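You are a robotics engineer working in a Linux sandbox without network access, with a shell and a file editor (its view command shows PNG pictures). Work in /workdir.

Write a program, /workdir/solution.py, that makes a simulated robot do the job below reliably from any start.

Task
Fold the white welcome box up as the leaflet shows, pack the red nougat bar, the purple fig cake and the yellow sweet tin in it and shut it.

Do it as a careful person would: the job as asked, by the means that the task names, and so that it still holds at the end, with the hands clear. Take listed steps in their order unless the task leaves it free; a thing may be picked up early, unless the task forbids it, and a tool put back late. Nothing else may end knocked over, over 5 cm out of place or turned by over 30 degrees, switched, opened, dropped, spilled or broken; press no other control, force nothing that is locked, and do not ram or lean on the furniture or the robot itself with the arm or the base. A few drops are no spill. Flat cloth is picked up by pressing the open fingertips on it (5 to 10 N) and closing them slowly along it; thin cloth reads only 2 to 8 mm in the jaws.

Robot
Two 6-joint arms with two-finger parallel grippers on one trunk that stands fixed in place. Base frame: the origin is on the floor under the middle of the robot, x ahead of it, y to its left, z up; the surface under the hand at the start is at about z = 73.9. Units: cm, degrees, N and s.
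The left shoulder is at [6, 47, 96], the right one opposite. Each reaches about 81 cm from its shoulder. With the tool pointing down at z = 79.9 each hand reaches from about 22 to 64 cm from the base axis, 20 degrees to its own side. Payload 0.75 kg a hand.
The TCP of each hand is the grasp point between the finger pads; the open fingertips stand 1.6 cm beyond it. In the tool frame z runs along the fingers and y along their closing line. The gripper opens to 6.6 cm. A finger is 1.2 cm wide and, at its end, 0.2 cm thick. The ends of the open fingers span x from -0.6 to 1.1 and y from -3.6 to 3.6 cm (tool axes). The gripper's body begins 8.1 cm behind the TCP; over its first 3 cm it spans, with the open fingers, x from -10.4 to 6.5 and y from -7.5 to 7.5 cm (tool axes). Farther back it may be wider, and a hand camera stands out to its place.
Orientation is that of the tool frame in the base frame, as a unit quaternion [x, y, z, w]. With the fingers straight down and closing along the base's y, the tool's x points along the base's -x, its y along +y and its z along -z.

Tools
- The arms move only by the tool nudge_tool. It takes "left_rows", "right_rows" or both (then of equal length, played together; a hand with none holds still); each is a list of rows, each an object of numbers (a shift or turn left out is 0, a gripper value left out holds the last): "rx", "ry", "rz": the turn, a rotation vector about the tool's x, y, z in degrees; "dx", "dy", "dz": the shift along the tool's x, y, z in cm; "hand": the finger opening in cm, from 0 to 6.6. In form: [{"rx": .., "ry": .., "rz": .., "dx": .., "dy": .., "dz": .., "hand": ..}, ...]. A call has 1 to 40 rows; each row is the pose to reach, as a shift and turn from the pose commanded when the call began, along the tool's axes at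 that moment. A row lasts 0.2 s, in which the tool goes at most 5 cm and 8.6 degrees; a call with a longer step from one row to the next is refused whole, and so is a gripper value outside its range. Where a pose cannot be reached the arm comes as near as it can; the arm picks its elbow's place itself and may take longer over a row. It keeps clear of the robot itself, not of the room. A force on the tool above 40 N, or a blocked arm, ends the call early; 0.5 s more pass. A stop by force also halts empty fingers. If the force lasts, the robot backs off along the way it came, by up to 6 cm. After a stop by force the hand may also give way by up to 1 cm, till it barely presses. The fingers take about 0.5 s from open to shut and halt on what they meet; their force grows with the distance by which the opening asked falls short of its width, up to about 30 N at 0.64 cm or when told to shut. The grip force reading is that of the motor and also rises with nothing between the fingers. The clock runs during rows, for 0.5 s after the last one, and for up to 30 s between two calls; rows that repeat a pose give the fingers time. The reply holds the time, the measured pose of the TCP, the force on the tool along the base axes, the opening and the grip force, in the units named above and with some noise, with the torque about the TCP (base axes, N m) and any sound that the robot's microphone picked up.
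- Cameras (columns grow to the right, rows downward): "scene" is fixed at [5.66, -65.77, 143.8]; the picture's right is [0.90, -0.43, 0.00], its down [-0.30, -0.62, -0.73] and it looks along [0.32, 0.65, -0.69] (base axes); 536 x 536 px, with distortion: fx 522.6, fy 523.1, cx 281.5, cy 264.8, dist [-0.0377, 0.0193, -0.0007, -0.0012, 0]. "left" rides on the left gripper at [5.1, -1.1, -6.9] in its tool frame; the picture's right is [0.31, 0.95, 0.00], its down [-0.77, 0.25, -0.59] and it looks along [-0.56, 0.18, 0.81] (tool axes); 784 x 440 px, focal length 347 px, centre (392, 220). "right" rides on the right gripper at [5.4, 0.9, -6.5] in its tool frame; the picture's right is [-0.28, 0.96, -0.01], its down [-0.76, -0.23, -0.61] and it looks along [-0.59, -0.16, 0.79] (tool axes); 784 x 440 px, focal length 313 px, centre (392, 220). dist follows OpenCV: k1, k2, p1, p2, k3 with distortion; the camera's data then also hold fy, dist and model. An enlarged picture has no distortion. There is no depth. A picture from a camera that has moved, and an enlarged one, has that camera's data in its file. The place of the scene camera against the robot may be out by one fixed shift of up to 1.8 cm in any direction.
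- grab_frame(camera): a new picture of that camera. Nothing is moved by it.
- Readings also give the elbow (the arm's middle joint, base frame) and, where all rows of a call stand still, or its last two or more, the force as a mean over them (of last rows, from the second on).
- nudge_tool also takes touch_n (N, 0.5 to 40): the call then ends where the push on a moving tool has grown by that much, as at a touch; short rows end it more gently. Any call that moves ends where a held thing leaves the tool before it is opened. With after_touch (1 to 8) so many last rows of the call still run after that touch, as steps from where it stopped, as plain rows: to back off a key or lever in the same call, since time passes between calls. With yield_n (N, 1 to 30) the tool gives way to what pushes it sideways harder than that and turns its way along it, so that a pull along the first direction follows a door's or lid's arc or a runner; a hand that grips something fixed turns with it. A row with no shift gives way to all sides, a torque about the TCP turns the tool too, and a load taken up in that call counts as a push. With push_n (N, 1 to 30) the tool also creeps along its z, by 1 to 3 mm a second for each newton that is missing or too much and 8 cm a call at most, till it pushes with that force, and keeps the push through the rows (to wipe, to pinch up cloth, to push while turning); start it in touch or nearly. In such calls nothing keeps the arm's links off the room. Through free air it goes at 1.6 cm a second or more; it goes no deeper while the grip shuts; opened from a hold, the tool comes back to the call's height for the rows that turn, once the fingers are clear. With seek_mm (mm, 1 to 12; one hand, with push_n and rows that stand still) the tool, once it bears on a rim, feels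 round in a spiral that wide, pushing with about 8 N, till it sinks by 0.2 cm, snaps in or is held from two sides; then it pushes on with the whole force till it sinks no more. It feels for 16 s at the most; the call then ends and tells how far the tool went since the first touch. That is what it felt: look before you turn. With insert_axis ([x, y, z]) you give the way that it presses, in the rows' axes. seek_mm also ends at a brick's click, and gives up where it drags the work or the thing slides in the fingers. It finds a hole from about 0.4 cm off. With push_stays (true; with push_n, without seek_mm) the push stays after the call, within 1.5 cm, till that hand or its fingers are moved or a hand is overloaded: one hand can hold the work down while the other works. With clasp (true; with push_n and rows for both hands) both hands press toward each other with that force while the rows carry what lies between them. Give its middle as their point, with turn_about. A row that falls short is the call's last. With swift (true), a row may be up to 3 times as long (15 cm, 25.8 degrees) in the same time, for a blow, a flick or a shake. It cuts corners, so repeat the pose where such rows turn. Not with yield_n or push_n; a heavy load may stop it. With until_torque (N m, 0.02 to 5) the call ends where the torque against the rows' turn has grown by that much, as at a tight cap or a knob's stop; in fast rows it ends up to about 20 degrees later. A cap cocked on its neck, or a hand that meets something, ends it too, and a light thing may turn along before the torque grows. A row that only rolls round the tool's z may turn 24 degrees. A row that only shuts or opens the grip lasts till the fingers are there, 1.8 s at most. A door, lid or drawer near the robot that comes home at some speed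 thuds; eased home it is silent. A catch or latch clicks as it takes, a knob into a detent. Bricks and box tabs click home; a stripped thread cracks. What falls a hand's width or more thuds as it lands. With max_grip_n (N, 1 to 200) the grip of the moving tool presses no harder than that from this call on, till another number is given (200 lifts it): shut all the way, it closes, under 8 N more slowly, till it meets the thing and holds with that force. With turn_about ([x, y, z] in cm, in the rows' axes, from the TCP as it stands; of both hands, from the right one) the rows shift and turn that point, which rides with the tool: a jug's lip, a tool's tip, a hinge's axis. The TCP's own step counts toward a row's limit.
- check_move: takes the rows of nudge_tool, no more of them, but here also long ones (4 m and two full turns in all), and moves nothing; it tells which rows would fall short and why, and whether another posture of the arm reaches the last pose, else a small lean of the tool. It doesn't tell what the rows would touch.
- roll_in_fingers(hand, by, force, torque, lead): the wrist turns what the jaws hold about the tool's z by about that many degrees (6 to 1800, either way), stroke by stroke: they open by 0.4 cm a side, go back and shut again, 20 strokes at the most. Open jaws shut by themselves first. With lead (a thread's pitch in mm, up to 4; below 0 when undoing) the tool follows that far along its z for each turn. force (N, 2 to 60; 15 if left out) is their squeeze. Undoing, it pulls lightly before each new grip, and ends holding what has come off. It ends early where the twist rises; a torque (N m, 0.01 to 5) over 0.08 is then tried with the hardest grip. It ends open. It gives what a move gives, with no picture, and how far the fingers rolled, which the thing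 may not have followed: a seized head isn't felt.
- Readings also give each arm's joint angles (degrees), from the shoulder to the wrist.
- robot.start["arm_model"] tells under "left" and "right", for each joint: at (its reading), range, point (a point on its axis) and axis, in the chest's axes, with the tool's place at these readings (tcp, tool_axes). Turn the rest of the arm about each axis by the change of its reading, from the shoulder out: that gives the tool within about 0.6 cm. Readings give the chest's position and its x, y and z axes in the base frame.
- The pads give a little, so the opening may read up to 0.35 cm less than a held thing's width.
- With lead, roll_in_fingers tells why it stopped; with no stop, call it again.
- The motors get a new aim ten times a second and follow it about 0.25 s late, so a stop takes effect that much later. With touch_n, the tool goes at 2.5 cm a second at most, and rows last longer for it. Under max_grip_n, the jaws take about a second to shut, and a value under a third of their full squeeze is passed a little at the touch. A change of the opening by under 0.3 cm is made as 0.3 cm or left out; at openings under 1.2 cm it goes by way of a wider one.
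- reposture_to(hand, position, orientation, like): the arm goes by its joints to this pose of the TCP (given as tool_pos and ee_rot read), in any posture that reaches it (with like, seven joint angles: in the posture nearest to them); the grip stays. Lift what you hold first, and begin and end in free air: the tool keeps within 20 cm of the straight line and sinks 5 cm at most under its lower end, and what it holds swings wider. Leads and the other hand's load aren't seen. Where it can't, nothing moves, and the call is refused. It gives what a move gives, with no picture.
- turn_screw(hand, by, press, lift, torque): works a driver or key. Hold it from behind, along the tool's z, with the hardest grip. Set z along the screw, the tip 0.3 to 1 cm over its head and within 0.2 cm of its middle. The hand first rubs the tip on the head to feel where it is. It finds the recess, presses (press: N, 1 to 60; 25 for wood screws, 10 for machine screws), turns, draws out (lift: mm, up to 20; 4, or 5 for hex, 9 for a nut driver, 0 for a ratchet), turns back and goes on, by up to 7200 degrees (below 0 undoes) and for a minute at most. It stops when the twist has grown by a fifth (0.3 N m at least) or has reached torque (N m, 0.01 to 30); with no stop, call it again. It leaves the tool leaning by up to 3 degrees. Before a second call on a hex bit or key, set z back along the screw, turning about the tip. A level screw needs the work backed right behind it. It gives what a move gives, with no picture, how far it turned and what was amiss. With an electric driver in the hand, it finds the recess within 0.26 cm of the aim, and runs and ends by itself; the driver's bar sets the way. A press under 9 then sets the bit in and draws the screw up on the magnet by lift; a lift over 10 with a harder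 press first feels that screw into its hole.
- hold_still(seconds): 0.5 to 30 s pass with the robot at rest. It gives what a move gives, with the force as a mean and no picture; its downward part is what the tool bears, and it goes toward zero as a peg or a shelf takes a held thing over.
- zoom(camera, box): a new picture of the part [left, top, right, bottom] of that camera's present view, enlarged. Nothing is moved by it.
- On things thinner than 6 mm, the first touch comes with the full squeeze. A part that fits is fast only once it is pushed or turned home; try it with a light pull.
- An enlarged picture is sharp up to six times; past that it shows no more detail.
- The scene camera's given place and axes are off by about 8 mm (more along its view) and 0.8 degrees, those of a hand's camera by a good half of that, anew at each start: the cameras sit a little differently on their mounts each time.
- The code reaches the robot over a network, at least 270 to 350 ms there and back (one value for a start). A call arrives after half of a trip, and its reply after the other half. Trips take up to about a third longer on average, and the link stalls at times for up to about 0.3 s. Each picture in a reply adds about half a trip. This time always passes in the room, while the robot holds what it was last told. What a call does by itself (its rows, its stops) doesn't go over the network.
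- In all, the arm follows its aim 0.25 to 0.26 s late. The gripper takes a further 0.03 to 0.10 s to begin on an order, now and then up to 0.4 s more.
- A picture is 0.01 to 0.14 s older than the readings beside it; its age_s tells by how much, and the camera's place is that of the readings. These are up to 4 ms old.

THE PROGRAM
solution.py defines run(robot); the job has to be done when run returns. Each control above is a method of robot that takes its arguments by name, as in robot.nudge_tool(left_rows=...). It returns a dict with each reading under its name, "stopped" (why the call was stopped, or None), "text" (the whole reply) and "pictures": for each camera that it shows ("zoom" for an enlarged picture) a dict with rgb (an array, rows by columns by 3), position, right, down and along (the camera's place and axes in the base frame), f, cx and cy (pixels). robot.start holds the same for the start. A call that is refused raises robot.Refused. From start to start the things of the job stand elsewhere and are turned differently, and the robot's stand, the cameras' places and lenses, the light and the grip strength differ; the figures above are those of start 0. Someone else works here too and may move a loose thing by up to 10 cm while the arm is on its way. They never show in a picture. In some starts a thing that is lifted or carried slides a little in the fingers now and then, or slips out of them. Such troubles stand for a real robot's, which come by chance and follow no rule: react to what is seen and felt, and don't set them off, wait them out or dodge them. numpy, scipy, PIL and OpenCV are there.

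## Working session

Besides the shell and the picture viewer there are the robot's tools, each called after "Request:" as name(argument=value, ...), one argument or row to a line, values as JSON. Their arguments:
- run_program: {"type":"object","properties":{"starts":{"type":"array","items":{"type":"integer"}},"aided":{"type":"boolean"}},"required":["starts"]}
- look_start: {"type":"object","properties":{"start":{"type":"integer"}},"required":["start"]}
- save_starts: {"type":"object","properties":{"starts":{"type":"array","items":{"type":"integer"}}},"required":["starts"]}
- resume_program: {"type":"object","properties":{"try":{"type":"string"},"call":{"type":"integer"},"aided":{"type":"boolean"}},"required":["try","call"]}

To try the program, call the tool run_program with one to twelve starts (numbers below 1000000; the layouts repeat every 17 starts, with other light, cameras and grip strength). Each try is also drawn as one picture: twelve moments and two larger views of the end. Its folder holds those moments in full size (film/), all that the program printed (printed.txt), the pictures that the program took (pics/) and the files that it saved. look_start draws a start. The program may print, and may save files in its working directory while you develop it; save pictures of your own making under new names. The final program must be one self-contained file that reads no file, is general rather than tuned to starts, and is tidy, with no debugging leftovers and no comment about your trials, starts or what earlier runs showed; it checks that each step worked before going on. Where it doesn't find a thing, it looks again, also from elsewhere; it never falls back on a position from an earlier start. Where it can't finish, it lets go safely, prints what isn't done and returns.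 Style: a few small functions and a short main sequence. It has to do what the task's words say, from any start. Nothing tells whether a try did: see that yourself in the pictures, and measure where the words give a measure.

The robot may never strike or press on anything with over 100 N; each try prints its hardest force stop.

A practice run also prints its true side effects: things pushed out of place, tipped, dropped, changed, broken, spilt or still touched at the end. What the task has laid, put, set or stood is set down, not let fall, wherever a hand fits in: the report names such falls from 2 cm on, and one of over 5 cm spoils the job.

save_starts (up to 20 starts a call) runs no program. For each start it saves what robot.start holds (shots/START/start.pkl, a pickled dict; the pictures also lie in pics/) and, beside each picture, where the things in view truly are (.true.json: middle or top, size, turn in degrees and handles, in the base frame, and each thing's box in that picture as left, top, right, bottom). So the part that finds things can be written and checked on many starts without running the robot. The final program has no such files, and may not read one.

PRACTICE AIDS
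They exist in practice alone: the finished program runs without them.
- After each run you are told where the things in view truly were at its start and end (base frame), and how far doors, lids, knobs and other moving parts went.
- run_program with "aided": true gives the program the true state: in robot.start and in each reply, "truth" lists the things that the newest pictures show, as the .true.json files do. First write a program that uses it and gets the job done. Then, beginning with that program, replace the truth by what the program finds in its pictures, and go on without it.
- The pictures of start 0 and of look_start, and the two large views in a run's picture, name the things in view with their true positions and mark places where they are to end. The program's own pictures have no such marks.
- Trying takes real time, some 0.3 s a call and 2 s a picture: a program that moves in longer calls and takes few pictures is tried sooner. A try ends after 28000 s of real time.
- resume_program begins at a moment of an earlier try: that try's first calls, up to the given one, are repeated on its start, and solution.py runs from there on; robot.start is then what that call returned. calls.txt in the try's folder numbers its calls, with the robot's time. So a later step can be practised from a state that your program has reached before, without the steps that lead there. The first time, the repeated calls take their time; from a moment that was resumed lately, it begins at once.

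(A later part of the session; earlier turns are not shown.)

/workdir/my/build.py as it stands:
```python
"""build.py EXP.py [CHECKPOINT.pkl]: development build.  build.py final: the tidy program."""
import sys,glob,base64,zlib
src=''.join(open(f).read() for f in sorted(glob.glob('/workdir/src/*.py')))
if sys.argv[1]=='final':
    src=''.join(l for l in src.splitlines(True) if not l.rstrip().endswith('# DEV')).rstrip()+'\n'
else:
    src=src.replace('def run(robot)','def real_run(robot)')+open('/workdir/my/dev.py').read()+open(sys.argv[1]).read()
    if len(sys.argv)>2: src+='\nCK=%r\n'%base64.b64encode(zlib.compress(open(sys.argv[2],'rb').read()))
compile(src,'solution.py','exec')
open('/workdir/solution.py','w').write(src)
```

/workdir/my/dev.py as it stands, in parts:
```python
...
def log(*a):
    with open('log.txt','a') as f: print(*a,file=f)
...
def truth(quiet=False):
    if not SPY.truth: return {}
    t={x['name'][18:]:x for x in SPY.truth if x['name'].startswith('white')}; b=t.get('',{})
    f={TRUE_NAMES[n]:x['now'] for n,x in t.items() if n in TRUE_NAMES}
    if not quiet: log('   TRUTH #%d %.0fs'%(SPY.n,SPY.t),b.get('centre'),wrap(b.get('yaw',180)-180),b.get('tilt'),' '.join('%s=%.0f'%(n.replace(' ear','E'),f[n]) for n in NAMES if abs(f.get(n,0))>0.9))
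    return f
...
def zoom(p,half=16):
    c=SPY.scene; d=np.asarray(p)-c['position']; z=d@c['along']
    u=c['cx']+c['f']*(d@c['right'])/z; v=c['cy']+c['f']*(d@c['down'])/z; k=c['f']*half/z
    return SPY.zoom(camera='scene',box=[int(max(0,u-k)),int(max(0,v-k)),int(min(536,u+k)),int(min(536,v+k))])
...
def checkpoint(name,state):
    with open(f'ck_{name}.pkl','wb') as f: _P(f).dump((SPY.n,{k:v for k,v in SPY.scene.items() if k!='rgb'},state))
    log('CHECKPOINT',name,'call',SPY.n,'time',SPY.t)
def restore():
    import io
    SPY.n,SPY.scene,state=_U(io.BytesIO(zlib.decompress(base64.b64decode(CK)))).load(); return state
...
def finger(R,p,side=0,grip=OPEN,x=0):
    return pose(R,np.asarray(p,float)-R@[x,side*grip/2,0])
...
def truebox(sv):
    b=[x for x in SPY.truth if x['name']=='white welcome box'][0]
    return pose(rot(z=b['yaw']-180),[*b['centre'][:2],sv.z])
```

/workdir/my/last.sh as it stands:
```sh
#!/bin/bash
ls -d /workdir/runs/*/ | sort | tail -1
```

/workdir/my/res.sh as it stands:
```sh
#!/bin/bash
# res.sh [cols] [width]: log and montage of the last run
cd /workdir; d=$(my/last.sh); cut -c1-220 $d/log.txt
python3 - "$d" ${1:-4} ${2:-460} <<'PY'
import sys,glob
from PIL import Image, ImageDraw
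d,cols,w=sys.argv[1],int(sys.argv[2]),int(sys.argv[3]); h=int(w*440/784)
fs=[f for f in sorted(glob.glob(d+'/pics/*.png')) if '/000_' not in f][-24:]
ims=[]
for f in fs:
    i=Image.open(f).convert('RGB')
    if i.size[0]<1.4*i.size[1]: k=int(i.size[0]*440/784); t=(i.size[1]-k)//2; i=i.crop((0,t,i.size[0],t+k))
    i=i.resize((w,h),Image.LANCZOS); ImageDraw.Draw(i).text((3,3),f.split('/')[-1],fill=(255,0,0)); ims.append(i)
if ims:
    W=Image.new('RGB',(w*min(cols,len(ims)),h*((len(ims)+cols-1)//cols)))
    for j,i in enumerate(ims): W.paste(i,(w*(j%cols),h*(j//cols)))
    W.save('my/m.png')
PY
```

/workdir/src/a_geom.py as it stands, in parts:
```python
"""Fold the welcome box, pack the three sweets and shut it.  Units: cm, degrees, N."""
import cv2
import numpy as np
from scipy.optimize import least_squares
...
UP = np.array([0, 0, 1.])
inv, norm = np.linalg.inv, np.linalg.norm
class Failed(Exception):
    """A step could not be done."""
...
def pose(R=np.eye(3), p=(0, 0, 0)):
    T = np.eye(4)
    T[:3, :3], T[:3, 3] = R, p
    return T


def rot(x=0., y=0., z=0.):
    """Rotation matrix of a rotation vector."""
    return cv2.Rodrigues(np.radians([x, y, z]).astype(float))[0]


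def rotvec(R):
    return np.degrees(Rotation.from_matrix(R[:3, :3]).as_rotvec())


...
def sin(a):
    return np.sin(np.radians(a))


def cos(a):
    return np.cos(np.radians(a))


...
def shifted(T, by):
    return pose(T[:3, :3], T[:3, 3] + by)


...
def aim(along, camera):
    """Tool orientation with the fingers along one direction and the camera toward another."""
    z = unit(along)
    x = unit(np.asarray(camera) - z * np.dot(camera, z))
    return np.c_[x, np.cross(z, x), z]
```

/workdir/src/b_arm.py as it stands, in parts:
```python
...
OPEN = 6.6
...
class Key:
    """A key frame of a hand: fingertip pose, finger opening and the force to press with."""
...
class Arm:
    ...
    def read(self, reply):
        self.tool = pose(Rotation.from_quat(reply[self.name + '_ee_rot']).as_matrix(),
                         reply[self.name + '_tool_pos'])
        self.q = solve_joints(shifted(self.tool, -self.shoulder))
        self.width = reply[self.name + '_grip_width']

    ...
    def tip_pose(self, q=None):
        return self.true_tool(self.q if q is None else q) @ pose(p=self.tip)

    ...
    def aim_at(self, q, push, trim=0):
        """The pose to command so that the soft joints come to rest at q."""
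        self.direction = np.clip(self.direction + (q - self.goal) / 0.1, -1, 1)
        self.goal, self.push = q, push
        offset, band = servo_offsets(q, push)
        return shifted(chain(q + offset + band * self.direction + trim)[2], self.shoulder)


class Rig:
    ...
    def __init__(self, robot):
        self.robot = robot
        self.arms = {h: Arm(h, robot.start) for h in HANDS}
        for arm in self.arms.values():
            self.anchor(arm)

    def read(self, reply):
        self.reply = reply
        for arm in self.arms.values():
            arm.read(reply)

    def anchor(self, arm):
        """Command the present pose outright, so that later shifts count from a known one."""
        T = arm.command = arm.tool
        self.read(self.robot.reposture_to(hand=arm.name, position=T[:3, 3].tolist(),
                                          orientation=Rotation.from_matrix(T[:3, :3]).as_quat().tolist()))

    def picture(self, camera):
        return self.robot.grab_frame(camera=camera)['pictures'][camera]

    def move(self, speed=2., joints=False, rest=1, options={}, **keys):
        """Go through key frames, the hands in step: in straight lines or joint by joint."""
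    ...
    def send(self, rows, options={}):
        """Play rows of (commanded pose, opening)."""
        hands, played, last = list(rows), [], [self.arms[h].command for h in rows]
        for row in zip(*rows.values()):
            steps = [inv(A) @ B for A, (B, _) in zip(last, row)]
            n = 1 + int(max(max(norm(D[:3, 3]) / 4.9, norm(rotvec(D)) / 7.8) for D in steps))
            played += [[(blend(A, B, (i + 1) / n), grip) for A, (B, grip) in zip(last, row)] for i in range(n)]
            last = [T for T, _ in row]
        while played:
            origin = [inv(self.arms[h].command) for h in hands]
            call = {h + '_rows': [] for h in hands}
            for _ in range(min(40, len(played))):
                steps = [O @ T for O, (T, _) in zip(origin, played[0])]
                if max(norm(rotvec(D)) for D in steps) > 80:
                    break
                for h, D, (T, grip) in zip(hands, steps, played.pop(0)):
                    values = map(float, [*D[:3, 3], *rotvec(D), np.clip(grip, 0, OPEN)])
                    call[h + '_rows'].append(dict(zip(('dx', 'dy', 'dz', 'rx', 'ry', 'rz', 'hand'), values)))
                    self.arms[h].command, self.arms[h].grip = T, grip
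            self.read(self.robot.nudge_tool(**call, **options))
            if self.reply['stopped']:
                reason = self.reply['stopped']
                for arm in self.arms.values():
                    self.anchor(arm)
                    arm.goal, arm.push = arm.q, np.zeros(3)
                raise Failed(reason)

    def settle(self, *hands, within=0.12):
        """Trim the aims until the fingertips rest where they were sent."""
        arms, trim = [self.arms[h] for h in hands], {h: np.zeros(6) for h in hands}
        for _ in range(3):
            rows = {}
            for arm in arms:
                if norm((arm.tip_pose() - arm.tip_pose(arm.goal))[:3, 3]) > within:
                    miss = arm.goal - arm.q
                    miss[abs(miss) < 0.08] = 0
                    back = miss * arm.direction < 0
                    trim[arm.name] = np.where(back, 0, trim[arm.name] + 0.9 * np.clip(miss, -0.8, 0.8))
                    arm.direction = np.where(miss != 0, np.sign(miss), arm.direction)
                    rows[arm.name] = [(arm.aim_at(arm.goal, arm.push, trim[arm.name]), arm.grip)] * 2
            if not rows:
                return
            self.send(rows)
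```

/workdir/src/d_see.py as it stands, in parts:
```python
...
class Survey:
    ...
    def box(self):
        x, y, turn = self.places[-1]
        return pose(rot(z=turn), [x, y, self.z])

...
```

```bash
cd /workdir && my/res.sh 3 500
```

```text
[-0.54  0.02  0.  ]
TOP 25
   f1 [13.56 -3.09 -0.03] f2 [ 7.59 -3.12  0.3 ] 5.98 3.6 [1.4, 0.8, 16.4] 0.0 [32.  -5.6]
   f1 [13.13 -3.18  1.31] f2 [ 7.52 -3.19  0.31] 5.7 12.0 [9.2, 10.4, 14.3] 15.3 [32.  -5.6]
   f1 [11.88 -3.27  2.24] f2 [ 7.7  -3.25  0.33] 4.59 0.1 [0.9, 3.4, 18.3] 0.8 [31.8 -5.6]
   TRUTH #73 148s [31.7, -5.6, 73.9] 0.0 0 
TOP 30
   f1 [13.54 -3.13 -0.03] f2 [ 7.57 -3.13  0.29] 5.98 3.5 [-1.5, -2.4, 15.9] 0.9 [31.8 -5.6]
   f1 [13.02 -3.24  1.56] f2 [ 7.54 -3.19  0.31] 5.62 9.6 [8.1, 9.5, 14.6] 17.9 [31.8 -5.6]
   f1 [11.89 -3.22  2.75] f2 [ 7.63 -3.24  0.33] 4.9 0.0 [0.6, 3.7, 17.8] 3.5 [31.6 -5.6]
   TRUTH #80 162s [31.5, -5.6, 73.9] 0.0 0 side+=4
TOP 35
   f1 [13.45 -2.97 -0.04] f2 [ 7.52 -3.02  0.28] 5.94 2.3 [-2.0, -2.9, 17.5] 3.5 [31.7 -5.7]
   f1 [12.85 -3.1   1.81] f2 [ 7.37 -3.11  0.32] 5.68 11.8 [6.4, 7.9, 15.0] 24.7 [31.6 -5.7]
   f1 [11.59 -3.19  3.  ] f2 [ 7.75 -3.21  0.34] 4.67 0.1 [-1.0, 1.7, 19.2] 10.8 [31.2 -5.8]
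   TRUTH #87 177s [31.2, -5.8, 73.9] -1.0 0 side+=11
   TRUTH #90 200s [31.2, -5.8, 73.9] -1.0 0 side+=11
CHECKPOINT a call 90 time 199.7
   TRUTH #90 200s [31.2, -5.8, 73.9] -1.0 0 side+=11
```

```bash
cd /workdir && cat > my/e3.py <<'E'
def main(robot):
    rig,sv,D=restore(); R=rig.arms['right']
    def Rr(a): return rot(y=-a)@aim(-UP,[0,-1,0])
    sd=1 if Rr(0)[0,1]<0 else -1   # finger on the -X side
    Q=lambda a,p,g:B@finger(Rr(a),p,sd,g)
    zoom(sv.box[:3,3]+[8,0,0],12)
    def st(): log('   f1',(inv(B)@R.tip_pose()@[0,-sd*R.width/2,0,1])[[0,2]],'f2',(inv(B)@R.tip_pose()@[0,sd*R.width/2,0,1])[[0,2]],R.width,rig.reply['right_grip_force'],truth(1).get('side+'),truebox(sv)[:2,3])
    N=20
    for top in (40,35):
        B=shifted(truebox(sv),D); log('TOP',top); a0=truth(1).get('side+',0)
        rig.move(right=Key(Q(-4,[7.0,-3,1],OPEN),OPEN)); rig.settle('right')
        rig.move(speed=.3,rest=1,right=[Q(-3.5,[7.0,-3,.3],OPEN)]+[Key(Q(-3.5,[7.0,-3,.3],OPEN),push=[0,0,-N*k]) for k in (.2,.5,1)])
        w0=5.15*cos(a0)+.7
        rig.move(rest=2,right=Key(Q(-3.5,[7.3,-3,.3],w0+.15),w0,[0,0,-N])); st()
        for t in np.linspace(.125,1,8):
            rig.move(speed=.6,right=[Key(Q(-3.5+t*(top+3.5),[7.3+.2*t,-3,.3],w0+.2-.7*t),w0-.9*t,[0,0,-N])]); st()
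        rig.move(rest=3,speed=.6,right=Key(Q(top,[7.5,-3,.3],OPEN),OPEN,[0,0,-5])); truth()
        rig.move(speed=1,right=Key(Q(top,[7.5,-3,1],OPEN),OPEN))
    B=shifted(truebox(sv),D)
    rig.move(right=Key(Q(-4,[7.3,-3,1],OPEN),OPEN)); rig.settle('right')
    rig.move(speed=.3,rest=1,right=[Key(Q(-3,[7.3,-3,.3],OPEN),push=[0,0,-N*k]) for k in (0,.2,.5,1)])
    checkpoint('b',(rig,sv,D))
    for w in (4.5,3.5,2.5,1.5,.8):
        rig.move(speed=.3,right=Key(Q(-3,[7.3,-3,.3],w),w,[0,0,-N])); st()
    rig.move(speed=.5,right=Key(Q(-3,[7.3,-3,.3],OPEN),OPEN,[0,0,-N])); st()
    rig.picture('left'); robot.hold_still(seconds=20); truth()
    checkpoint('c',(rig,sv,D))
E
python3 my/build.py my/e3.py runs/019_start11/ck_a.pkl
```

```text
(no output)
```

Request:
resume_program(
  try="019_start11",
  call=90,
  aided=true,
)

```text
start 11: the program ran to its end; ended at 255 s after 34 calls; force stops 0; side effects: gift is still touched; gift left side is still touched; picture: runs/020_start11/film.png
truly, at the start (base frame, cm): white welcome box middle [31.9, -5.5, 73.8], turned -180.0 degrees; red nougat bar middle [23.4, 24.8, 74.6], turned -79.0 degrees; white welcome box inside top [31.9, -5.7, 74.0], turned -180.0 degrees; purple fig cake middle [32.1, 43.4, 74.7], turned -91.0 degrees; yellow sweet tin middle [33.0, 29.5, 74.7], turned 93.0 degrees; white welcome box left side middle [42.6, -5.5, 73.8], turned to -0.0 degrees (shut 90.0, open 0.0); white welcome box front wall middle [31.9, 5.7, 73.8], turned to -0.0 degrees (shut 90.0, open 0.0); white welcome box left front ear middle [42.6, 5.7, 73.8], turned to -0.0 degrees (shut 90.0, open 0.0); white welcome box wall top middle [31.9, 8.6, 73.8], turned to -0.0 degrees (shut 90.0, open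 0.0); white welcome box back wall middle [31.9, -16.8, 73.8], turned to -0.0 degrees (shut 90.0, open 0.0); white welcome box right side middle [21.2, -5.5, 73.8], turned to -0.0 degrees (shut 90.0, open 0.0); white welcome box left back ear middle [42.6, -16.7, 73.8], turned to 0.0 degrees (shut 90.0, open 0.0); white welcome box inner wall middle [31.9, 11.4, 73.8], turned to -0.0 degrees (shut 90.0, open 0.0); white welcome box right front ear middle [21.2, 5.7, 73.8], turned to -0.0 degrees (shut 90.0, open 0.0); tennis ball middle [55.2, 31.5, 77.4], turned 118.0 degrees; white welcome box right back ear middle [21.2, -16.7, 73.8], turned to 0.0 degrees (shut 90.0, open 0.0)
truly, at the end (base frame, cm): white welcome box middle [30.6, -6.0, 73.8], turned 178.0 degrees; red nougat bar middle [23.4, 24.8, 74.6], turned -79.0 degrees; white welcome box inside top [30.6, -6.2, 74.0], turned 178.0 degrees; purple fig cake middle [32.1, 43.4, 74.7], turned -91.0 degrees; yellow sweet tin middle [33.0, 29.5, 74.7], turned 93.0 degrees; white welcome box left side middle [40.2, -6.4, 76.0], turned to 55.1 degrees (shut 90.0, open 0.0); white welcome box left back ear middle [39.8, -17.5, 75.9], turned to 0.0 degrees (shut 90.0, open 0.0); white welcome box left front ear middle [40.6, 4.9, 75.9], turned to 0.0 degrees (shut 90.0, open 0.0); white welcome box back wall middle [30.2, -17.3, 73.8], turned to 0.0 degrees (shut 90.0, open 0.0); white welcome box wall top middle [31.0, 8.1, 73.9], turned to -0.0 degrees (shut 90.0, open 0.0); white welcome box inner wall middle [31.1, 10.9, 73.9], turned to -0.0 degrees (shut 90.0, open 0.0); white welcome box front wall middle [30.9, 5.2, 73.9], turned to 0.1 degrees (shut 90.0, open 0.0); white welcome box left lid wing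 middle [39.5, -28.6, 73.9], turned to 0.0 degrees (shut 90.0, open 0.0); white welcome box right side middle [19.9, -5.7, 73.9], turned to 0.0 degrees (shut 90.0, open 0.0); white welcome box lid middle [29.8, -28.0, 73.8], turned to -0.0 degrees (shut 90.0, open 0.0); white welcome box right back ear middle [19.5, -16.9, 73.9], turned to 0.1 degrees (shut 90.0, open 0.0)
truly, parts that move: white welcome box left side turns from 90 (shut) to 0 (open) degrees: -0 at the start, -0 to 57.2 on the way, 55.1 at the end; white welcome box front wall turns from 90 (shut) to 0 (open) degrees: -0 at the start, -0 to 0.2 on the way, 0.1 at the end; white welcome box left front ear turns from 90 (shut) to 0 (open) degrees: -0 at the start, -0 to -0 on the way, 0 at the end; white welcome box wall top turns from 90 (shut) to 0 (open) degrees: -0 at the start, -0 to -0 on the way, -0 at the end; white welcome box back wall turns from 90 (shut) to 0 (open) degrees: -0 at the start, -0 to 0.1 on the way, 0 at the end; white welcome box right side turns from 90 (shut) to 0 (open) degrees: -0 at the start, -0 to -0 on the way, 0 at the end; white welcome box left back ear turns from 90 (shut) to 0 (open) degrees: 0 at the start, 0 to 0 on the way, 0 at the end; white welcome box inner wall turns from 90 (shut) to 0 (open) degrees: -0 at the start, -0 to -0 on the way, -0 at the end
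```

```bash
cd /workdir && my/res.sh 3 500
```

```text
TOP 40
   f1 [13.45 -0.02] f2 [7.62 0.29] 5.84 3.0 10.8 [31.4 -5.8]
   f1 [13.24  0.47] f2 [7.59 0.3 ] 5.66 4.1 15.9 [31.4 -5.8]
   f1 [13.12  1.01] f2 [7.54 0.32] 5.62 2.8 22.1 [31.3 -5.8]
   f1 [12.91  1.53] f2 [7.47 0.33] 5.57 8.4 28.5 [31.3 -5.8]
   f1 [12.7   2.01] f2 [7.46 0.34] 5.5 6.5 34.7 [31.3 -5.8]
   f1 [12.42  2.52] f2 [7.49 0.36] 5.38 6.1 41.1 [31.3 -5.8]
   f1 [12.17  2.87] f2 [7.59 0.34] 5.23 5.1 46.3 [31.3 -5.8]
   f1 [11.9   3.16] f2 [7.73 0.32] 5.04 4.1 50.6 [31.2 -5.8]
   f1 [11.63  3.41] f2 [7.9  0.34] 4.83 3.4 53.9 [31.2 -5.9]
   TRUTH #103 221s [31.1, -5.9, 73.8] -1.0 0 side+=25
TOP 35
   f1 [12.97 -0.01] f2 [7.68 0.29] 5.3 0.0 25.3 [31.2 -5.9]
   f1 [12.94  0.41] f2 [7.66 0.31] 5.28 0.2 25.3 [31.2 -5.9]
   f1 [12.9   0.88] f2 [7.63 0.33] 5.3 0.1 28.0 [31.2 -5.9]
   f1 [12.71  1.26] f2 [7.64 0.33] 5.15 5.2 33.0 [31.1 -5.9]
   f1 [12.52  1.7 ] f2 [7.6  0.36] 5.1 3.9 38.8 [31.1 -5.9]
   f1 [12.3  2.1] f2 [7.67 0.37] 4.94 5.3 44.1 [31.1 -5.9]
   f1 [12.13  2.38] f2 [7.76 0.34] 4.82 5.8 48.5 [31.1 -5.9]
   f1 [11.89  2.73] f2 [7.75 0.35] 4.77 3.5 53.8 [31.1 -5.9]
   f1 [11.66  2.95] f2 [7.89 0.35] 4.58 3.7 57.2 [31.  -5.9]
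   TRUTH #116 241s [30.8, -5.9, 73.9] -1.0 0 side+=28
CHECKPOINT b call 119 time 247.5
   f1 [12.23  0.11] f2 [7.66 0.31] 4.58 3.0 32.0 [30.9 -6. ]
   f1 [11.45  0.13] f2 [7.88 0.3 ] 3.58 2.9 42.2 [30.8 -6. ]
   !! 122 stopped in row 3 (right hand): the held thing left the tool; the commanded pose is now the measured one
Traceback (most recent call last):
  File "solution.py", line 645, in run
    try: main(SPY)
         ~~~~^^^^^
  File "solution.py", line 686, in main
    rig.move(speed=.3,right=Key(Q(-3,[7.3,-3,.3],w),w,[0,0,-N])); st()
    ~~~~~~~~^^^^^^^^^^^^^^^^^^^^^^^^^^^^^^^^^^^^^^^^^^^^^^^^^^^^
  File "solution.py", line 225, in move
    self.send({h: [(self.arms[h].aim_at(q, push), grip) for q, push, grip in rows[1:] + rows[-1:] * rest]
    ~~~~~~~~~^^^^^^^^^^^^^^^^^^^^^^^^^^^^^^^^^^^^^^^^^^^^^^^^^^^^^^^^^^^^^^^^^^^^^^^^^^^^^^^^^^^^^^^^^^^^
  File "solution.py", line 273, in send
    raise Failed(reason)
<run_path>.Failed: stopped in row 3 (right hand): the held thing left the tool; the commanded pose is now the measured one

   TRUTH #124 255s [30.6, -6.0, 73.8] -2.0 0 side+=55
```

```bash
cd /workdir && python3 - <<'E'
s=open('src/b_arm.py').read()
a=s.index("    def anchor(self, arm):"); b=s.index("    def picture(")
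s=s[:a]+'''    def anchor(self, arm, T):
        """Command a pose outright, so that later shifts count from a known one."""
        arm.command = T
        self.read(self.robot.reposture_to(hand=arm.name, position=T[:3, 3].tolist(),
                                          orientation=Rotation.from_matrix(T[:3, :3]).as_quat().tolist()))

'''+s[b:]
s=s.replace("            self.anchor(arm)\n\n","            self.anchor(arm, arm.tool)\n\n")
a=s.index("        while played:"); b=s.index("    def settle(")
s=s[:a]+'''        while played:
            played = played[self.play(hands, played[:40], options):]

    def play(self, hands, rows, options):
        """One call with as many of the rows as fit into it; returns how many of them are done."""
        arms, call = [self.arms[h] for h in hands], {h + '_rows': [] for h in hands}
        for row in rows:
            steps = [inv(arm.command) @ T for arm, (T, _) in zip(arms, row)]
            if max(norm(rotvec(D)) for D in steps) > 80:
                break
            for h, D, (_, grip) in zip(hands, steps, row):
                values = map(float, [*D[:3, 3], *rotvec(D), np.clip(grip, 0, OPEN)])
                call[h + '_rows'].append(dict(zip(('dx', 'dy', 'dz', 'rx', 'ry', 'rz', 'hand'), values)))
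        self.read(self.robot.nudge_tool(**call, **options))
        reason = self.reply['stopped']
        if reason and 'left the tool' not in reason:
            for arm in self.arms.values():
                self.anchor(arm, arm.aim_at(arm.q, np.zeros(3)))
            raise Failed(reason)
        done = int(re.search(r'row (\\d+)', reason)[1]) if reason else len(call[hands[0] + '_rows'])
        for arm, (T, grip) in zip(arms, rows[done - 1]):
            arm.command, arm.grip = T, grip
            if reason:
                self.anchor(arm, T)
        return done

'''+s[b:]
open('src/b_arm.py','w').write(s)
s=open('src/a_geom.py').read().replace("import cv2\n","import re\n\nimport cv2\n"); open('src/a_geom.py','w').write(s)
E
cat > my/e3.py <<'E'
def main(robot):
    rig,sv,D=restore(); R=rig.arms['right']
    def Rr(a): return rot(y=-a)@aim(-UP,[0,-1,0])
    sd=1 if Rr(0)[0,1]<0 else -1   # finger on the -X side
    Q=lambda a,p,g:B@finger(Rr(a),p,sd,g)
    zoom(sv.box[:3,3]+[8,0,0],12)
    def st(): log('  ',R.width,rig.reply['right_grip_force'],rig.reply['right_contact_force'],np.round(R.q)); truth()
    N=10
    B=shifted(truebox(sv),D)
    rig.move(speed=.4,right=Key(Q(-3,[7.6,-3,.3],1.2),1.2,[0,0,-N])); st()
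    for a in (90,110,120,135):
        B=shifted(truebox(sv),D)
        G=lambda a,g,r=1.5:Key(B@pose(Rr(a-90),[8.15+r*cos(a),-3,r*sin(a)]),g)
        a0=truth(1).get('side+',0)
        rig.move(speed=.6,rest=3,right=[G(max(a0,80),1.2),G(max(a0,85),0)])
        rig.move(speed=1,right=[G(x,0) for x in np.linspace(max(a0,85),a,4)]); st()
        rig.move(speed=1,right=[G(x,g) for x,g in ((a-10,1),(a-25,3),(a-25,5))]); truth()
        robot.hold_still(seconds=20); truth()
    zoom(sv.box[:3,3]+[8,0,0],16)
    rig.picture('left'); robot.hold_still(seconds=30); truth(); robot.hold_still(seconds=30); truth()
    checkpoint('c',(rig,sv,D))
E
python3 my/build.py my/e3.py runs/020_start11/ck_b.pkl
```

```text
(no output)
```

Request:
resume_program(
  try="020_start11",
  call=119,
  aided=true,
)

```text
start 11: the program ran to its end; ended at 428 s after 23 calls; force stops 0; side effects: none; picture: runs/021_start11/film.png
truly, at the start (base frame, cm): white welcome box middle [31.9, -5.5, 73.8], turned -180.0 degrees; red nougat bar middle [23.4, 24.8, 74.6], turned -79.0 degrees; white welcome box inside top [31.9, -5.7, 74.0], turned -180.0 degrees; purple fig cake middle [32.1, 43.4, 74.7], turned -91.0 degrees; yellow sweet tin middle [33.0, 29.5, 74.7], turned 93.0 degrees; white welcome box left side middle [42.6, -5.5, 73.8], turned to -0.0 degrees (shut 90.0, open 0.0); white welcome box front wall middle [31.9, 5.7, 73.8], turned to -0.0 degrees (shut 90.0, open 0.0); white welcome box left front ear middle [42.6, 5.7, 73.8], turned to -0.0 degrees (shut 90.0, open 0.0); white welcome box wall top middle [31.9, 8.6, 73.8], turned to -0.0 degrees (shut 90.0, open 0.0); white welcome box back wall middle [31.9, -16.8, 73.8], turned to -0.0 degrees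 (shut 90.0, open 0.0); white welcome box right side middle [21.2, -5.5, 73.8], turned to -0.0 degrees (shut 90.0, open 0.0); white welcome box left back ear middle [42.6, -16.7, 73.8], turned to 0.0 degrees (shut 90.0, open 0.0); white welcome box inner wall middle [31.9, 11.4, 73.8], turned to -0.0 degrees (shut 90.0, open 0.0); white welcome box right front ear middle [21.2, 5.7, 73.8], turned to -0.0 degrees (shut 90.0, open 0.0); tennis ball middle [55.2, 31.5, 77.4], turned 118.0 degrees; white welcome box right back ear middle [21.2, -16.7, 73.8], turned to 0.0 degrees (shut 90.0, open 0.0)
truly, at the end (base frame, cm): white welcome box middle [24.2, -4.3, 73.8], turned 180.0 degrees; white welcome box inside top [24.2, -4.5, 74.0], turned 180.0 degrees; purple fig cake middle [32.1, 43.4, 74.7], turned -91.0 degrees; yellow sweet tin middle [33.0, 29.5, 74.7], turned 93.0 degrees; white welcome box left side middle [33.3, -4.4, 76.2], turned to 69.2 degrees (shut 90.0, open 0.0); white welcome box left back ear middle [33.2, -15.6, 76.2], turned to 0.0 degrees (shut 90.0, open 0.0); white welcome box left front ear middle [33.4, 6.9, 76.2], turned to -0.0 degrees (shut 90.0, open 0.0); white welcome box back wall middle [24.2, -15.6, 73.9], turned to 0.0 degrees (shut 90.0, open 0.0); white welcome box front wall middle [24.3, 6.9, 73.9], turned to 0.0 degrees (shut 90.0, open 0.0); white welcome box left lid wing middle [33.7, -26.7, 73.9], turned to 0.0 degrees (shut 90.0, open 0.0); white welcome box wall top middle [24.4, 9.8, 73.9], turned to 0.0 degrees (shut 90.0, open 0.0); white welcome box right side middle [13.5, -4.2, 73.9], turned to 0.8 degrees (shut 90.0, open 0.0); white welcome box inner wall middle [24.4, 12.6, 73.9], turned to 0.0 degrees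 (shut 90.0, open 0.0); white welcome box lid middle [24.1, -26.3, 73.9], turned to -0.0 degrees (shut 90.0, open 0.0); white welcome box right back ear middle [13.5, -15.4, 73.9], turned to 0.2 degrees (shut 90.0, open 0.0); white welcome box right front ear middle [13.6, 7.0, 73.9], turned to 0.0 degrees (shut 90.0, open 0.0)
truly, parts that move: white welcome box left side turns from 90 (shut) to 0 (open) degrees: -0 at the start, -0 to 134 on the way, 69.2 at the end; white welcome box front wall turns from 90 (shut) to 0 (open) degrees: -0 at the start, -0 to 0.1 on the way, 0 at the end; white welcome box left front ear turns from 90 (shut) to 0 (open) degrees: -0 at the start, -0 to -0 on the way, -0 at the end; white welcome box wall top turns from 90 (shut) to 0 (open) degrees: -0 at the start, -0 to -0 on the way, 0 at the end; white welcome box back wall turns from 90 (shut) to 0 (open) degrees: -0 at the start, -0 to 0.8 on the way, 0 at the end; white welcome box right side turns from 90 (shut) to 0 (open) degrees: -0 at the start, -0 to 2 on the way, 0.8 at the end; white welcome box left back ear turns from 90 (shut) to 0 (open) degrees: 0 at the start, 0 to 0 on the way, 0 at the end; white welcome box inner wall turns from 90 (shut) to 0 (open) degrees: -0 at the start, -0 to -0 on the way, 0 at the end
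```

```bash
cd /workdir && my/res.sh 3 500
```

```text
   !! 121 stopped in row 7 (right hand): the held thing left the tool; the commanded pose is now the measured one
   1.1 2.3 [1.7, 0.5, 2.9] [ 49.  46.  78.   2.  55. -42.]
   TRUTH #122 252s [30.6, -5.9, 73.8] -2.0 0 side+=72
   0.19 33.1 [9.1, 10.4, -5.4] [ 50.  43.  82.  -1.  53. -38.]
   TRUTH #124 256s [30.7, -5.8, 74.5] -3.0 4 side+=85 side-=2
   TRUTH #125 258s [29.5, -5.7, 73.9] -2.0 0 side+=45 side-=1
   TRUTH #126 279s [29.5, -5.7, 73.9] -2.0 0 side+=45 side-=1
   0.19 32.8 [3.9, 8.2, 2.3] [ 60.  37.  96. -29.  38.  -8.]
   TRUTH #128 284s [29.8, -5.0, 73.8] -3.0 0 side+=109 side-=1
   TRUTH #129 287s [27.7, -5.2, 73.9] -2.0 0 side+=54 side-=1
   TRUTH #130 307s [27.7, -5.2, 73.9] -2.0 0 side+=54 side-=1
   0.19 32.9 [1.2, 1.6, 5.1] [ 66.  38. 101. -49.  37.  15.]
   TRUTH #132 313s [27.9, -4.7, 73.9] -3.0 0 side+=119 side-=1
   TRUTH #133 315s [26.0, -4.8, 73.9] -1.0 0 side+=61
   TRUTH #134 336s [26.0, -4.8, 73.9] -1.0 0 side+=61
   0.19 33.2 [-0.6, 0.2, 4.9] [ 75.  41. 104. -70.  44.  40.]
   TRUTH #136 342s [26.3, -4.4, 73.8] -2.0 0 side+=134
   TRUTH #137 345s [24.2, -4.3, 73.8] 0.0 0 side+=69
   TRUTH #138 366s [24.2, -4.3, 73.8] 0.0 0 side+=69
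   TRUTH #141 397s [24.2, -4.3, 73.8] 0.0 0 side+=69
   TRUTH #142 428s [24.2, -4.3, 73.8] 0.0 0 side+=69
CHECKPOINT c call 142 time 428.3
   TRUTH #142 428s [24.2, -4.3, 73.8] 0.0 0 side+=69
```

```bash
cd /workdir && cat > my/e3.py <<'E'
def main(robot):
    rig,sv,D=restore(); R=rig.arms['right']
    zoom(sv.box[:3,3]+[8,0,0],12)
    def st(): log('  ',rig.reply['right_contact_force'],np.round(R.q)); truth()
    B=shifted(truebox(sv),D)
    RR=aim([0,.3,-1],[0,-1,0]); RL=aim([0,-.6,-1],[0,1,0])
    P=lambda *p:B@pose(RR,p); Q=lambda *p:B@pose(RL,p)
    rig.move(right=shifted(R.tip_pose(R.goal),[0,0,7]))
    rig.move(right=Key(P(0,-5,8),0),joints=True)
    rig.move(right=[P(0,-5,1),Key(P(0,-5,.3),push=[0,0,-3]),Key(P(8,-5,.3),push=[0,0,-3]),P(8,-5,8)],speed=1); truth()
    B=shifted(truebox(sv),D)
    rig.move(right=P(12,-4,8),left=Key(Q(0,4,8),0),joints=True)
    rig.move(speed=1,right=P(12,-4,3),left=[Q(0,4,.5),Key(Q(0,4,.5),push=[0,0,-15])])
    def E(a,r=3.5): return P(8.15+r*cos(a)+.4*sin(a),-4,r*sin(a)-.4*cos(a))
    for a in (150,165,172,180):
        rig.move(speed=1,right=[E(x) for x in np.linspace(55,a,8)]); st()
        rig.move(speed=1,right=[E(x) for x in np.linspace(a,50,8)]); truth()
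    rig.move(speed=1,right=[E(x) for x in np.linspace(55,a,8)]+[Key(E(a),push=[0,0,-10])]); st(); robot.hold_still(seconds=30); zoom(sv.box[:3,3]+[8,0,0],16)
    rig.move(speed=1,right=[E(x) for x in np.linspace(a,50,8)]); truth()
    robot.hold_still(seconds=30); truth(); zoom(sv.box[:3,3]+[8,0,0],16)
    checkpoint('d',(rig,sv,D))
E
python3 my/build.py my/e3.py runs/021_start11/ck_c.pkl
```

```text
(no output)
```

Request:
resume_program(
  try="021_start11",
  call=142,
  aided=true,
)

```text
start 11: the program ran to its end; ended at 446 s after 10 calls; force stops 1, the hardest at 59 N; side effects: gift is still touched; picture: runs/022_start11/film.png
truly, at the start (base frame, cm): white welcome box middle [31.9, -5.5, 73.8], turned -180.0 degrees; red nougat bar middle [23.4, 24.8, 74.6], turned -79.0 degrees; white welcome box inside top [31.9, -5.7, 74.0], turned -180.0 degrees; purple fig cake middle [32.1, 43.4, 74.7], turned -91.0 degrees; yellow sweet tin middle [33.0, 29.5, 74.7], turned 93.0 degrees; white welcome box left side middle [42.6, -5.5, 73.8], turned to -0.0 degrees (shut 90.0, open 0.0); white welcome box front wall middle [31.9, 5.7, 73.8], turned to -0.0 degrees (shut 90.0, open 0.0); white welcome box left front ear middle [42.6, 5.7, 73.8], turned to -0.0 degrees (shut 90.0, open 0.0); white welcome box wall top middle [31.9, 8.6, 73.8], turned to -0.0 degrees (shut 90.0, open 0.0); white welcome box back wall middle [31.9, -16.8, 73.8], turned to -0.0 degrees (shut 90.0, open 0.0); white welcome box right side middle [21.2, -5.5, 73.8], turned to -0.0 degrees (shut 90.0, open 0.0); white welcome box left back ear middle [42.6, -16.7, 73.8], turned to 0.0 degrees (shut 90.0, open 0.0); white welcome box inner wall middle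 [31.9, 11.4, 73.8], turned to -0.0 degrees (shut 90.0, open 0.0); white welcome box right front ear middle [21.2, 5.7, 73.8], turned to -0.0 degrees (shut 90.0, open 0.0); tennis ball middle [55.2, 31.5, 77.4], turned 118.0 degrees; white welcome box right back ear middle [21.2, -16.7, 73.8], turned to 0.0 degrees (shut 90.0, open 0.0)
truly, at the end (base frame, cm): white welcome box middle [24.7, -3.4, 73.8], turned 179.0 degrees; red nougat bar middle [23.4, 24.8, 74.6], turned -79.0 degrees; white welcome box inside top [24.7, -3.6, 74.0], turned 179.0 degrees; purple fig cake middle [32.1, 43.4, 74.7], turned -91.0 degrees; yellow sweet tin middle [33.0, 29.5, 74.7], turned 93.0 degrees; white welcome box back wall middle [24.6, -14.6, 73.9], turned to 0.1 degrees (shut 90.0, open 0.0); white welcome box left side middle [33.7, -3.5, 76.2], turned to 69.0 degrees (shut 90.0, open 0.0); white welcome box left back ear middle [33.6, -14.7, 76.2], turned to 0.0 degrees (shut 90.0, open 0.0); white welcome box right side middle [14.0, -3.3, 73.9], turned to 0.8 degrees (shut 90.0, open 0.0); white welcome box right back ear middle [13.9, -14.5, 73.9], turned to 0.2 degrees (shut 90.0, open 0.0); white welcome box left front ear middle [33.9, 7.7, 76.2], turned to -0.0 degrees (shut 90.0, open 0.0); white welcome box front wall middle [24.8, 7.8, 73.9], turned to 0.1 degrees (shut 90.0, open 0.0); white welcome box lid middle [24.4, -25.3, 73.9], turned to -0.2 degrees (shut 90.0, open 0.0); white welcome box wall top middle [24.8, 10.7, 73.9], turned to 0.0 degrees (shut 90.0, open 0.0); white welcome box left lid wing middle [34.1, -25.8, 73.9], turned to 0.0 degrees (shut 90.0, open 0.0); white welcome box right front ear middle [14.1, 7.9, 73.9], turned to 0.0 degrees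 (shut 90.0, open 0.0)
truly, parts that move: white welcome box left side turns from 90 (shut) to 0 (open) degrees: -0 at the start, -0 to 134 on the way, 69 at the end; white welcome box front wall turns from 90 (shut) to 0 (open) degrees: -0 at the start, -0 to 0.1 on the way, 0.1 at the end; white welcome box left front ear turns from 90 (shut) to 0 (open) degrees: -0 at the start, -0 to -0 on the way, -0 at the end; white welcome box wall top turns from 90 (shut) to 0 (open) degrees: -0 at the start, -0 to -0 on the way, 0 at the end; white welcome box back wall turns from 90 (shut) to 0 (open) degrees: -0 at the start, -0 to 0.8 on the way, 0.1 at the end; white welcome box right side turns from 90 (shut) to 0 (open) degrees: -0 at the start, -0 to 2 on the way, 0.8 at the end; white welcome box left back ear turns from 90 (shut) to 0 (open) degrees: 0 at the start, 0 to 0 on the way, 0 at the end; white welcome box inner wall turns from 90 (shut) to 0 (open) degrees: -0 at the start, -0 to -0 on the way, 0 at the end
```

```bash
cd /workdir && my/res.sh 3 500
```

```text
   TRUTH #146 435s [24.2, -4.3, 73.8] 0.0 0 side+=69
   !! 150 stopped in row 7 (right hand): the force on the tool passed its limit at 59 N (the readings are from after the stop); the commanded pose is now the measured one
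,left=[Q(0,4,.5),Key(Q(0,4,.5),push=[0,0,-15])])
    ~~~~~~~~^^^^^^^^^^^^^^^^^^^^^^^^^^^^^^^^^^^^^^^^^^^^^^^^^^^^^^^^^^^^^^^^^^^^^^^^^
  File "solution.py", line 227, in move
    self.send({h: [(self.arms[h].aim_at(q, push), grip) for q, push, grip in rows[1:] + rows[-1:] * rest]
    ~~~~~~~~~^^^^^^^^^^^^^^^^^^^^^^^^^^^^^^^^^^^^^^^^^^^^^^^^^^^^^^^^^^^^^^^^^^^^^^^^^^^^^^^^^^^^^^^^^^^^
               for h, rows in plan.items()}, options)
               ^^^^^^^^^^^^^^^^^^^^^^^^^^^^^^^^^^^^^^
  File "solution.py", line 259, in send
    played = played[self.play(hands, played[:40], options):]
                    ~~~~~~~~~^^^^^^^^^^^^^^^^^^^^^^^^^^^^^
  File "solution.py", line 276, in play
    raise Failed(reason)
<run_path>.Failed: stopped in row 7 (right hand): the force on the tool passed its limit at 59 N (the readings are from after the stop); the commanded pose is now the measured one

   TRUTH #152 446s [24.7, -3.4, 73.8] -1.0 0 side+=69
```

```bash
cd /workdir && cat > my/e3.py <<'E'
def main(robot):
    rig,sv,D=restore(); R=rig.arms['right']
    zoom(sv.box[:3,3]+[8,0,0],12)
    def st(): log('  ',rig.reply['right_contact_force'],np.round(R.q)); truth()
    B=shifted(truebox(sv),D)
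    RR=aim([0,.3,-1],[0,-1,0]); RL=aim([0.3,-.9,-1],[-1,0,0])
    P=lambda *p:B@pose(RR,p); Q=lambda *p:B@pose(RL,p)
    rig.move(right=shifted(R.tip_pose(R.goal),[0,0,7]))
    rig.move(right=Key(P(12,-7,8),0),left=Key(Q(0,7,8),0),joints=True)
    rig.move(speed=1,right=P(12,-7,3),left=[Q(0,7,.5),Key(Q(0,7,.5),push=[0,0,-20])])
    def E(a,r=3.5): return P(8.15+r*cos(a)+.4*sin(a),-7,r*sin(a)-.4*cos(a))
    for a in (150,165,172,180):
        B=shifted(truebox(sv),D)
        rig.move(speed=1,right=[E(x) for x in np.linspace(55,a,8)]); st()
        rig.move(speed=1,right=[E(x) for x in np.linspace(a,50,8)]); truth()
    rig.move(speed=1,right=[E(x) for x in np.linspace(55,a,8)]+[Key(E(a),push=[0,0,-10])]); st(); robot.hold_still(seconds=30); zoom(sv.box[:3,3]+[8,0,0],16)
    rig.move(speed=1,right=[E(x) for x in np.linspace(a,50,8)]); truth()
    robot.hold_still(seconds=30); truth(); zoom(sv.box[:3,3]+[8,0,0],16)
    checkpoint('d',(rig,sv,D))
E
python3 my/build.py my/e3.py runs/021_start11/ck_c.pkl
```

```text
(no output)
```

Request:
resume_program(
  try="021_start11",
  call=142,
  aided=true,
)

```text
start 11: the program ran to its end; ended at 537 s after 19 calls; force stops 0; side effects: none; picture: runs/023_start11/film.png
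truly, at the start (base frame, cm): white welcome box middle [31.9, -5.5, 73.8], turned -180.0 degrees; red nougat bar middle [23.4, 24.8, 74.6], turned -79.0 degrees; white welcome box inside top [31.9, -5.7, 74.0], turned -180.0 degrees; purple fig cake middle [32.1, 43.4, 74.7], turned -91.0 degrees; yellow sweet tin middle [33.0, 29.5, 74.7], turned 93.0 degrees; white welcome box left side middle [42.6, -5.5, 73.8], turned to -0.0 degrees (shut 90.0, open 0.0); white welcome box front wall middle [31.9, 5.7, 73.8], turned to -0.0 degrees (shut 90.0, open 0.0); white welcome box left front ear middle [42.6, 5.7, 73.8], turned to -0.0 degrees (shut 90.0, open 0.0); white welcome box wall top middle [31.9, 8.6, 73.8], turned to -0.0 degrees (shut 90.0, open 0.0); white welcome box back wall middle [31.9, -16.8, 73.8], turned to -0.0 degrees (shut 90.0, open 0.0); white welcome box right side middle [21.2, -5.5, 73.8], turned to -0.0 degrees (shut 90.0, open 0.0); white welcome box left back ear middle [42.6, -16.7, 73.8], turned to 0.0 degrees (shut 90.0, open 0.0); white welcome box inner wall middle [31.9, 11.4, 73.8], turned to -0.0 degrees (shut 90.0, open 0.0); white welcome box right front ear middle [21.2, 5.7, 73.8], turned to -0.0 degrees (shut 90.0, open 0.0); tennis ball middle [55.2, 31.5, 77.4], turned 118.0 degrees; white welcome box right back ear middle [21.2, -16.7, 73.8], turned to 0.0 degrees (shut 90.0, open 0.0)
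truly, at the end (base frame, cm): white welcome box middle [21.0, -5.8, 73.9], turned 167.0 degrees; white welcome box inside top [20.9, -5.9, 74.0], turned 167.0 degrees; purple fig cake middle [32.1, 43.4, 74.7], turned -91.0 degrees; yellow sweet tin middle [33.0, 29.5, 74.7], turned 93.0 degrees; white welcome box front wall middle [23.4, 5.2, 73.8], turned to 0.0 degrees (shut 90.0, open 0.0); white welcome box wall top middle [24.1, 8.0, 73.8], turned to -0.0 degrees (shut 90.0, open 0.0); white welcome box left side middle [29.4, -7.7, 76.4], turned to 80.3 degrees (shut 90.0, open 0.0); white welcome box left front ear middle [31.9, 3.3, 76.4], turned to -1.2 degrees (shut 90.0, open 0.0); white welcome box left back ear middle [27.0, -18.6, 76.4], turned to -1.2 degrees (shut 90.0, open 0.0); white welcome box inner wall middle [24.7, 10.8, 73.9], turned to 0.0 degrees (shut 90.0, open 0.0); white welcome box right front ear middle [13.0, 7.5, 73.9], turned to 0.1 degrees (shut 90.0, open 0.0); white welcome box back wall middle [18.5, -16.7, 73.9], turned to -0.1 degrees (shut 90.0, open 0.0); white welcome box right side middle [10.5, -3.4, 73.9], turned to 0.1 degrees (shut 90.0, open 0.0); white welcome box left lid wing middle [25.6, -29.6, 73.9], turned to 0.0 degrees (shut 90.0, open 0.0); white welcome box lid middle [16.2, -27.2, 73.8], turned to 0.1 degrees (shut 90.0, open 0.0); white welcome box right back ear middle [8.1, -14.4, 73.9], turned to 0.2 degrees (shut 90.0, open 0.0)
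truly, parts that move: white welcome box left side turns from 90 (shut) to 0 (open) degrees: -0 at the start, -0 to 137.6 on the way, 80.3 at the end; white welcome box front wall turns from 90 (shut) to 0 (open) degrees: -0 at the start, -0 to -0 on the way, 0 at the end; white welcome box left front ear turns from 90 (shut) to 0 (open) degrees: -0 at the start, -3 to -0 on the way, -1.2 at the end; white welcome box wall top turns from 90 (shut) to 0 (open) degrees: -0 at the start, -0 to -0 on the way, -0 at the end; white welcome box back wall turns from 90 (shut) to 0 (open) degrees: -0 at the start, -0.1 to -0 on the way, -0.1 at the end; white welcome box right side turns from 90 (shut) to 0 (open) degrees: -0 at the start, -0.5 to 0.8 on the way, 0.1 at the end; white welcome box left back ear turns from 90 (shut) to 0 (open) degrees: 0 at the start, -3 to 0 on the way, -1.2 at the end; white welcome box inner wall turns from 90 (shut) to 0 (open) degrees: -0 at the start, -0 to -0 on the way, 0 at the end
```

```bash
cd /workdir && my/res.sh 3 500
```

```text
   [11.6, 2.5, 15.9] [ 51.  24. 114.  21.  25. -56.]
   TRUTH #148 441s [21.6, -4.0, 73.9] -2.0 0 side+=66
   TRUTH #149 444s [21.6, -4.0, 73.9] -2.0 0 side+=69
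   [4.3, 0.4, 7.8] [ 57.  24. 119.  20.  21. -50.]
   TRUTH #150 447s [21.5, -4.1, 73.9] -3.0 0 side+=134
   TRUTH #151 450s [21.4, -4.4, 73.9] -5.0 0 side+=73
   [3.8, 1.9, 9.3] [ 57.  23. 121.  20.  18. -46.]
   TRUTH #152 454s [21.4, -4.5, 73.9] -6.0 0 side+=137 frontE+=-2 backE+=-2
   TRUTH #153 458s [21.3, -4.9, 73.9] -8.0 0 side+=77 frontE+=-1 backE+=-1
   [5.4, 0.9, 11.2] [ 58.  22. 124.  20.  16. -43.]
   TRUTH #154 462s [21.2, -5.0, 73.9] -8.0 0 side+=138 frontE+=-3 backE+=-3
   TRUTH #155 466s [21.1, -5.5, 73.9] -11.0 0 side+=79 frontE+=-1 backE+=-1
   [4.5, 1.0, 9.6] [ 58.  22. 123.  20.  17. -42.]
   TRUTH #156 471s [21.0, -5.6, 73.8] -11.0 0 side+=136 frontE+=-2 backE+=-2
   TRUTH #159 506s [21.0, -5.8, 73.9] -13.0 0 side+=80 frontE+=-1 backE+=-1
   TRUTH #160 537s [21.0, -5.8, 73.9] -13.0 0 side+=80 frontE+=-1 backE+=-1
CHECKPOINT d call 161 time 536.8
   TRUTH #161 537s [21.0, -5.8, 73.9] -13.0 0 side+=80 frontE+=-1 backE+=-1
```

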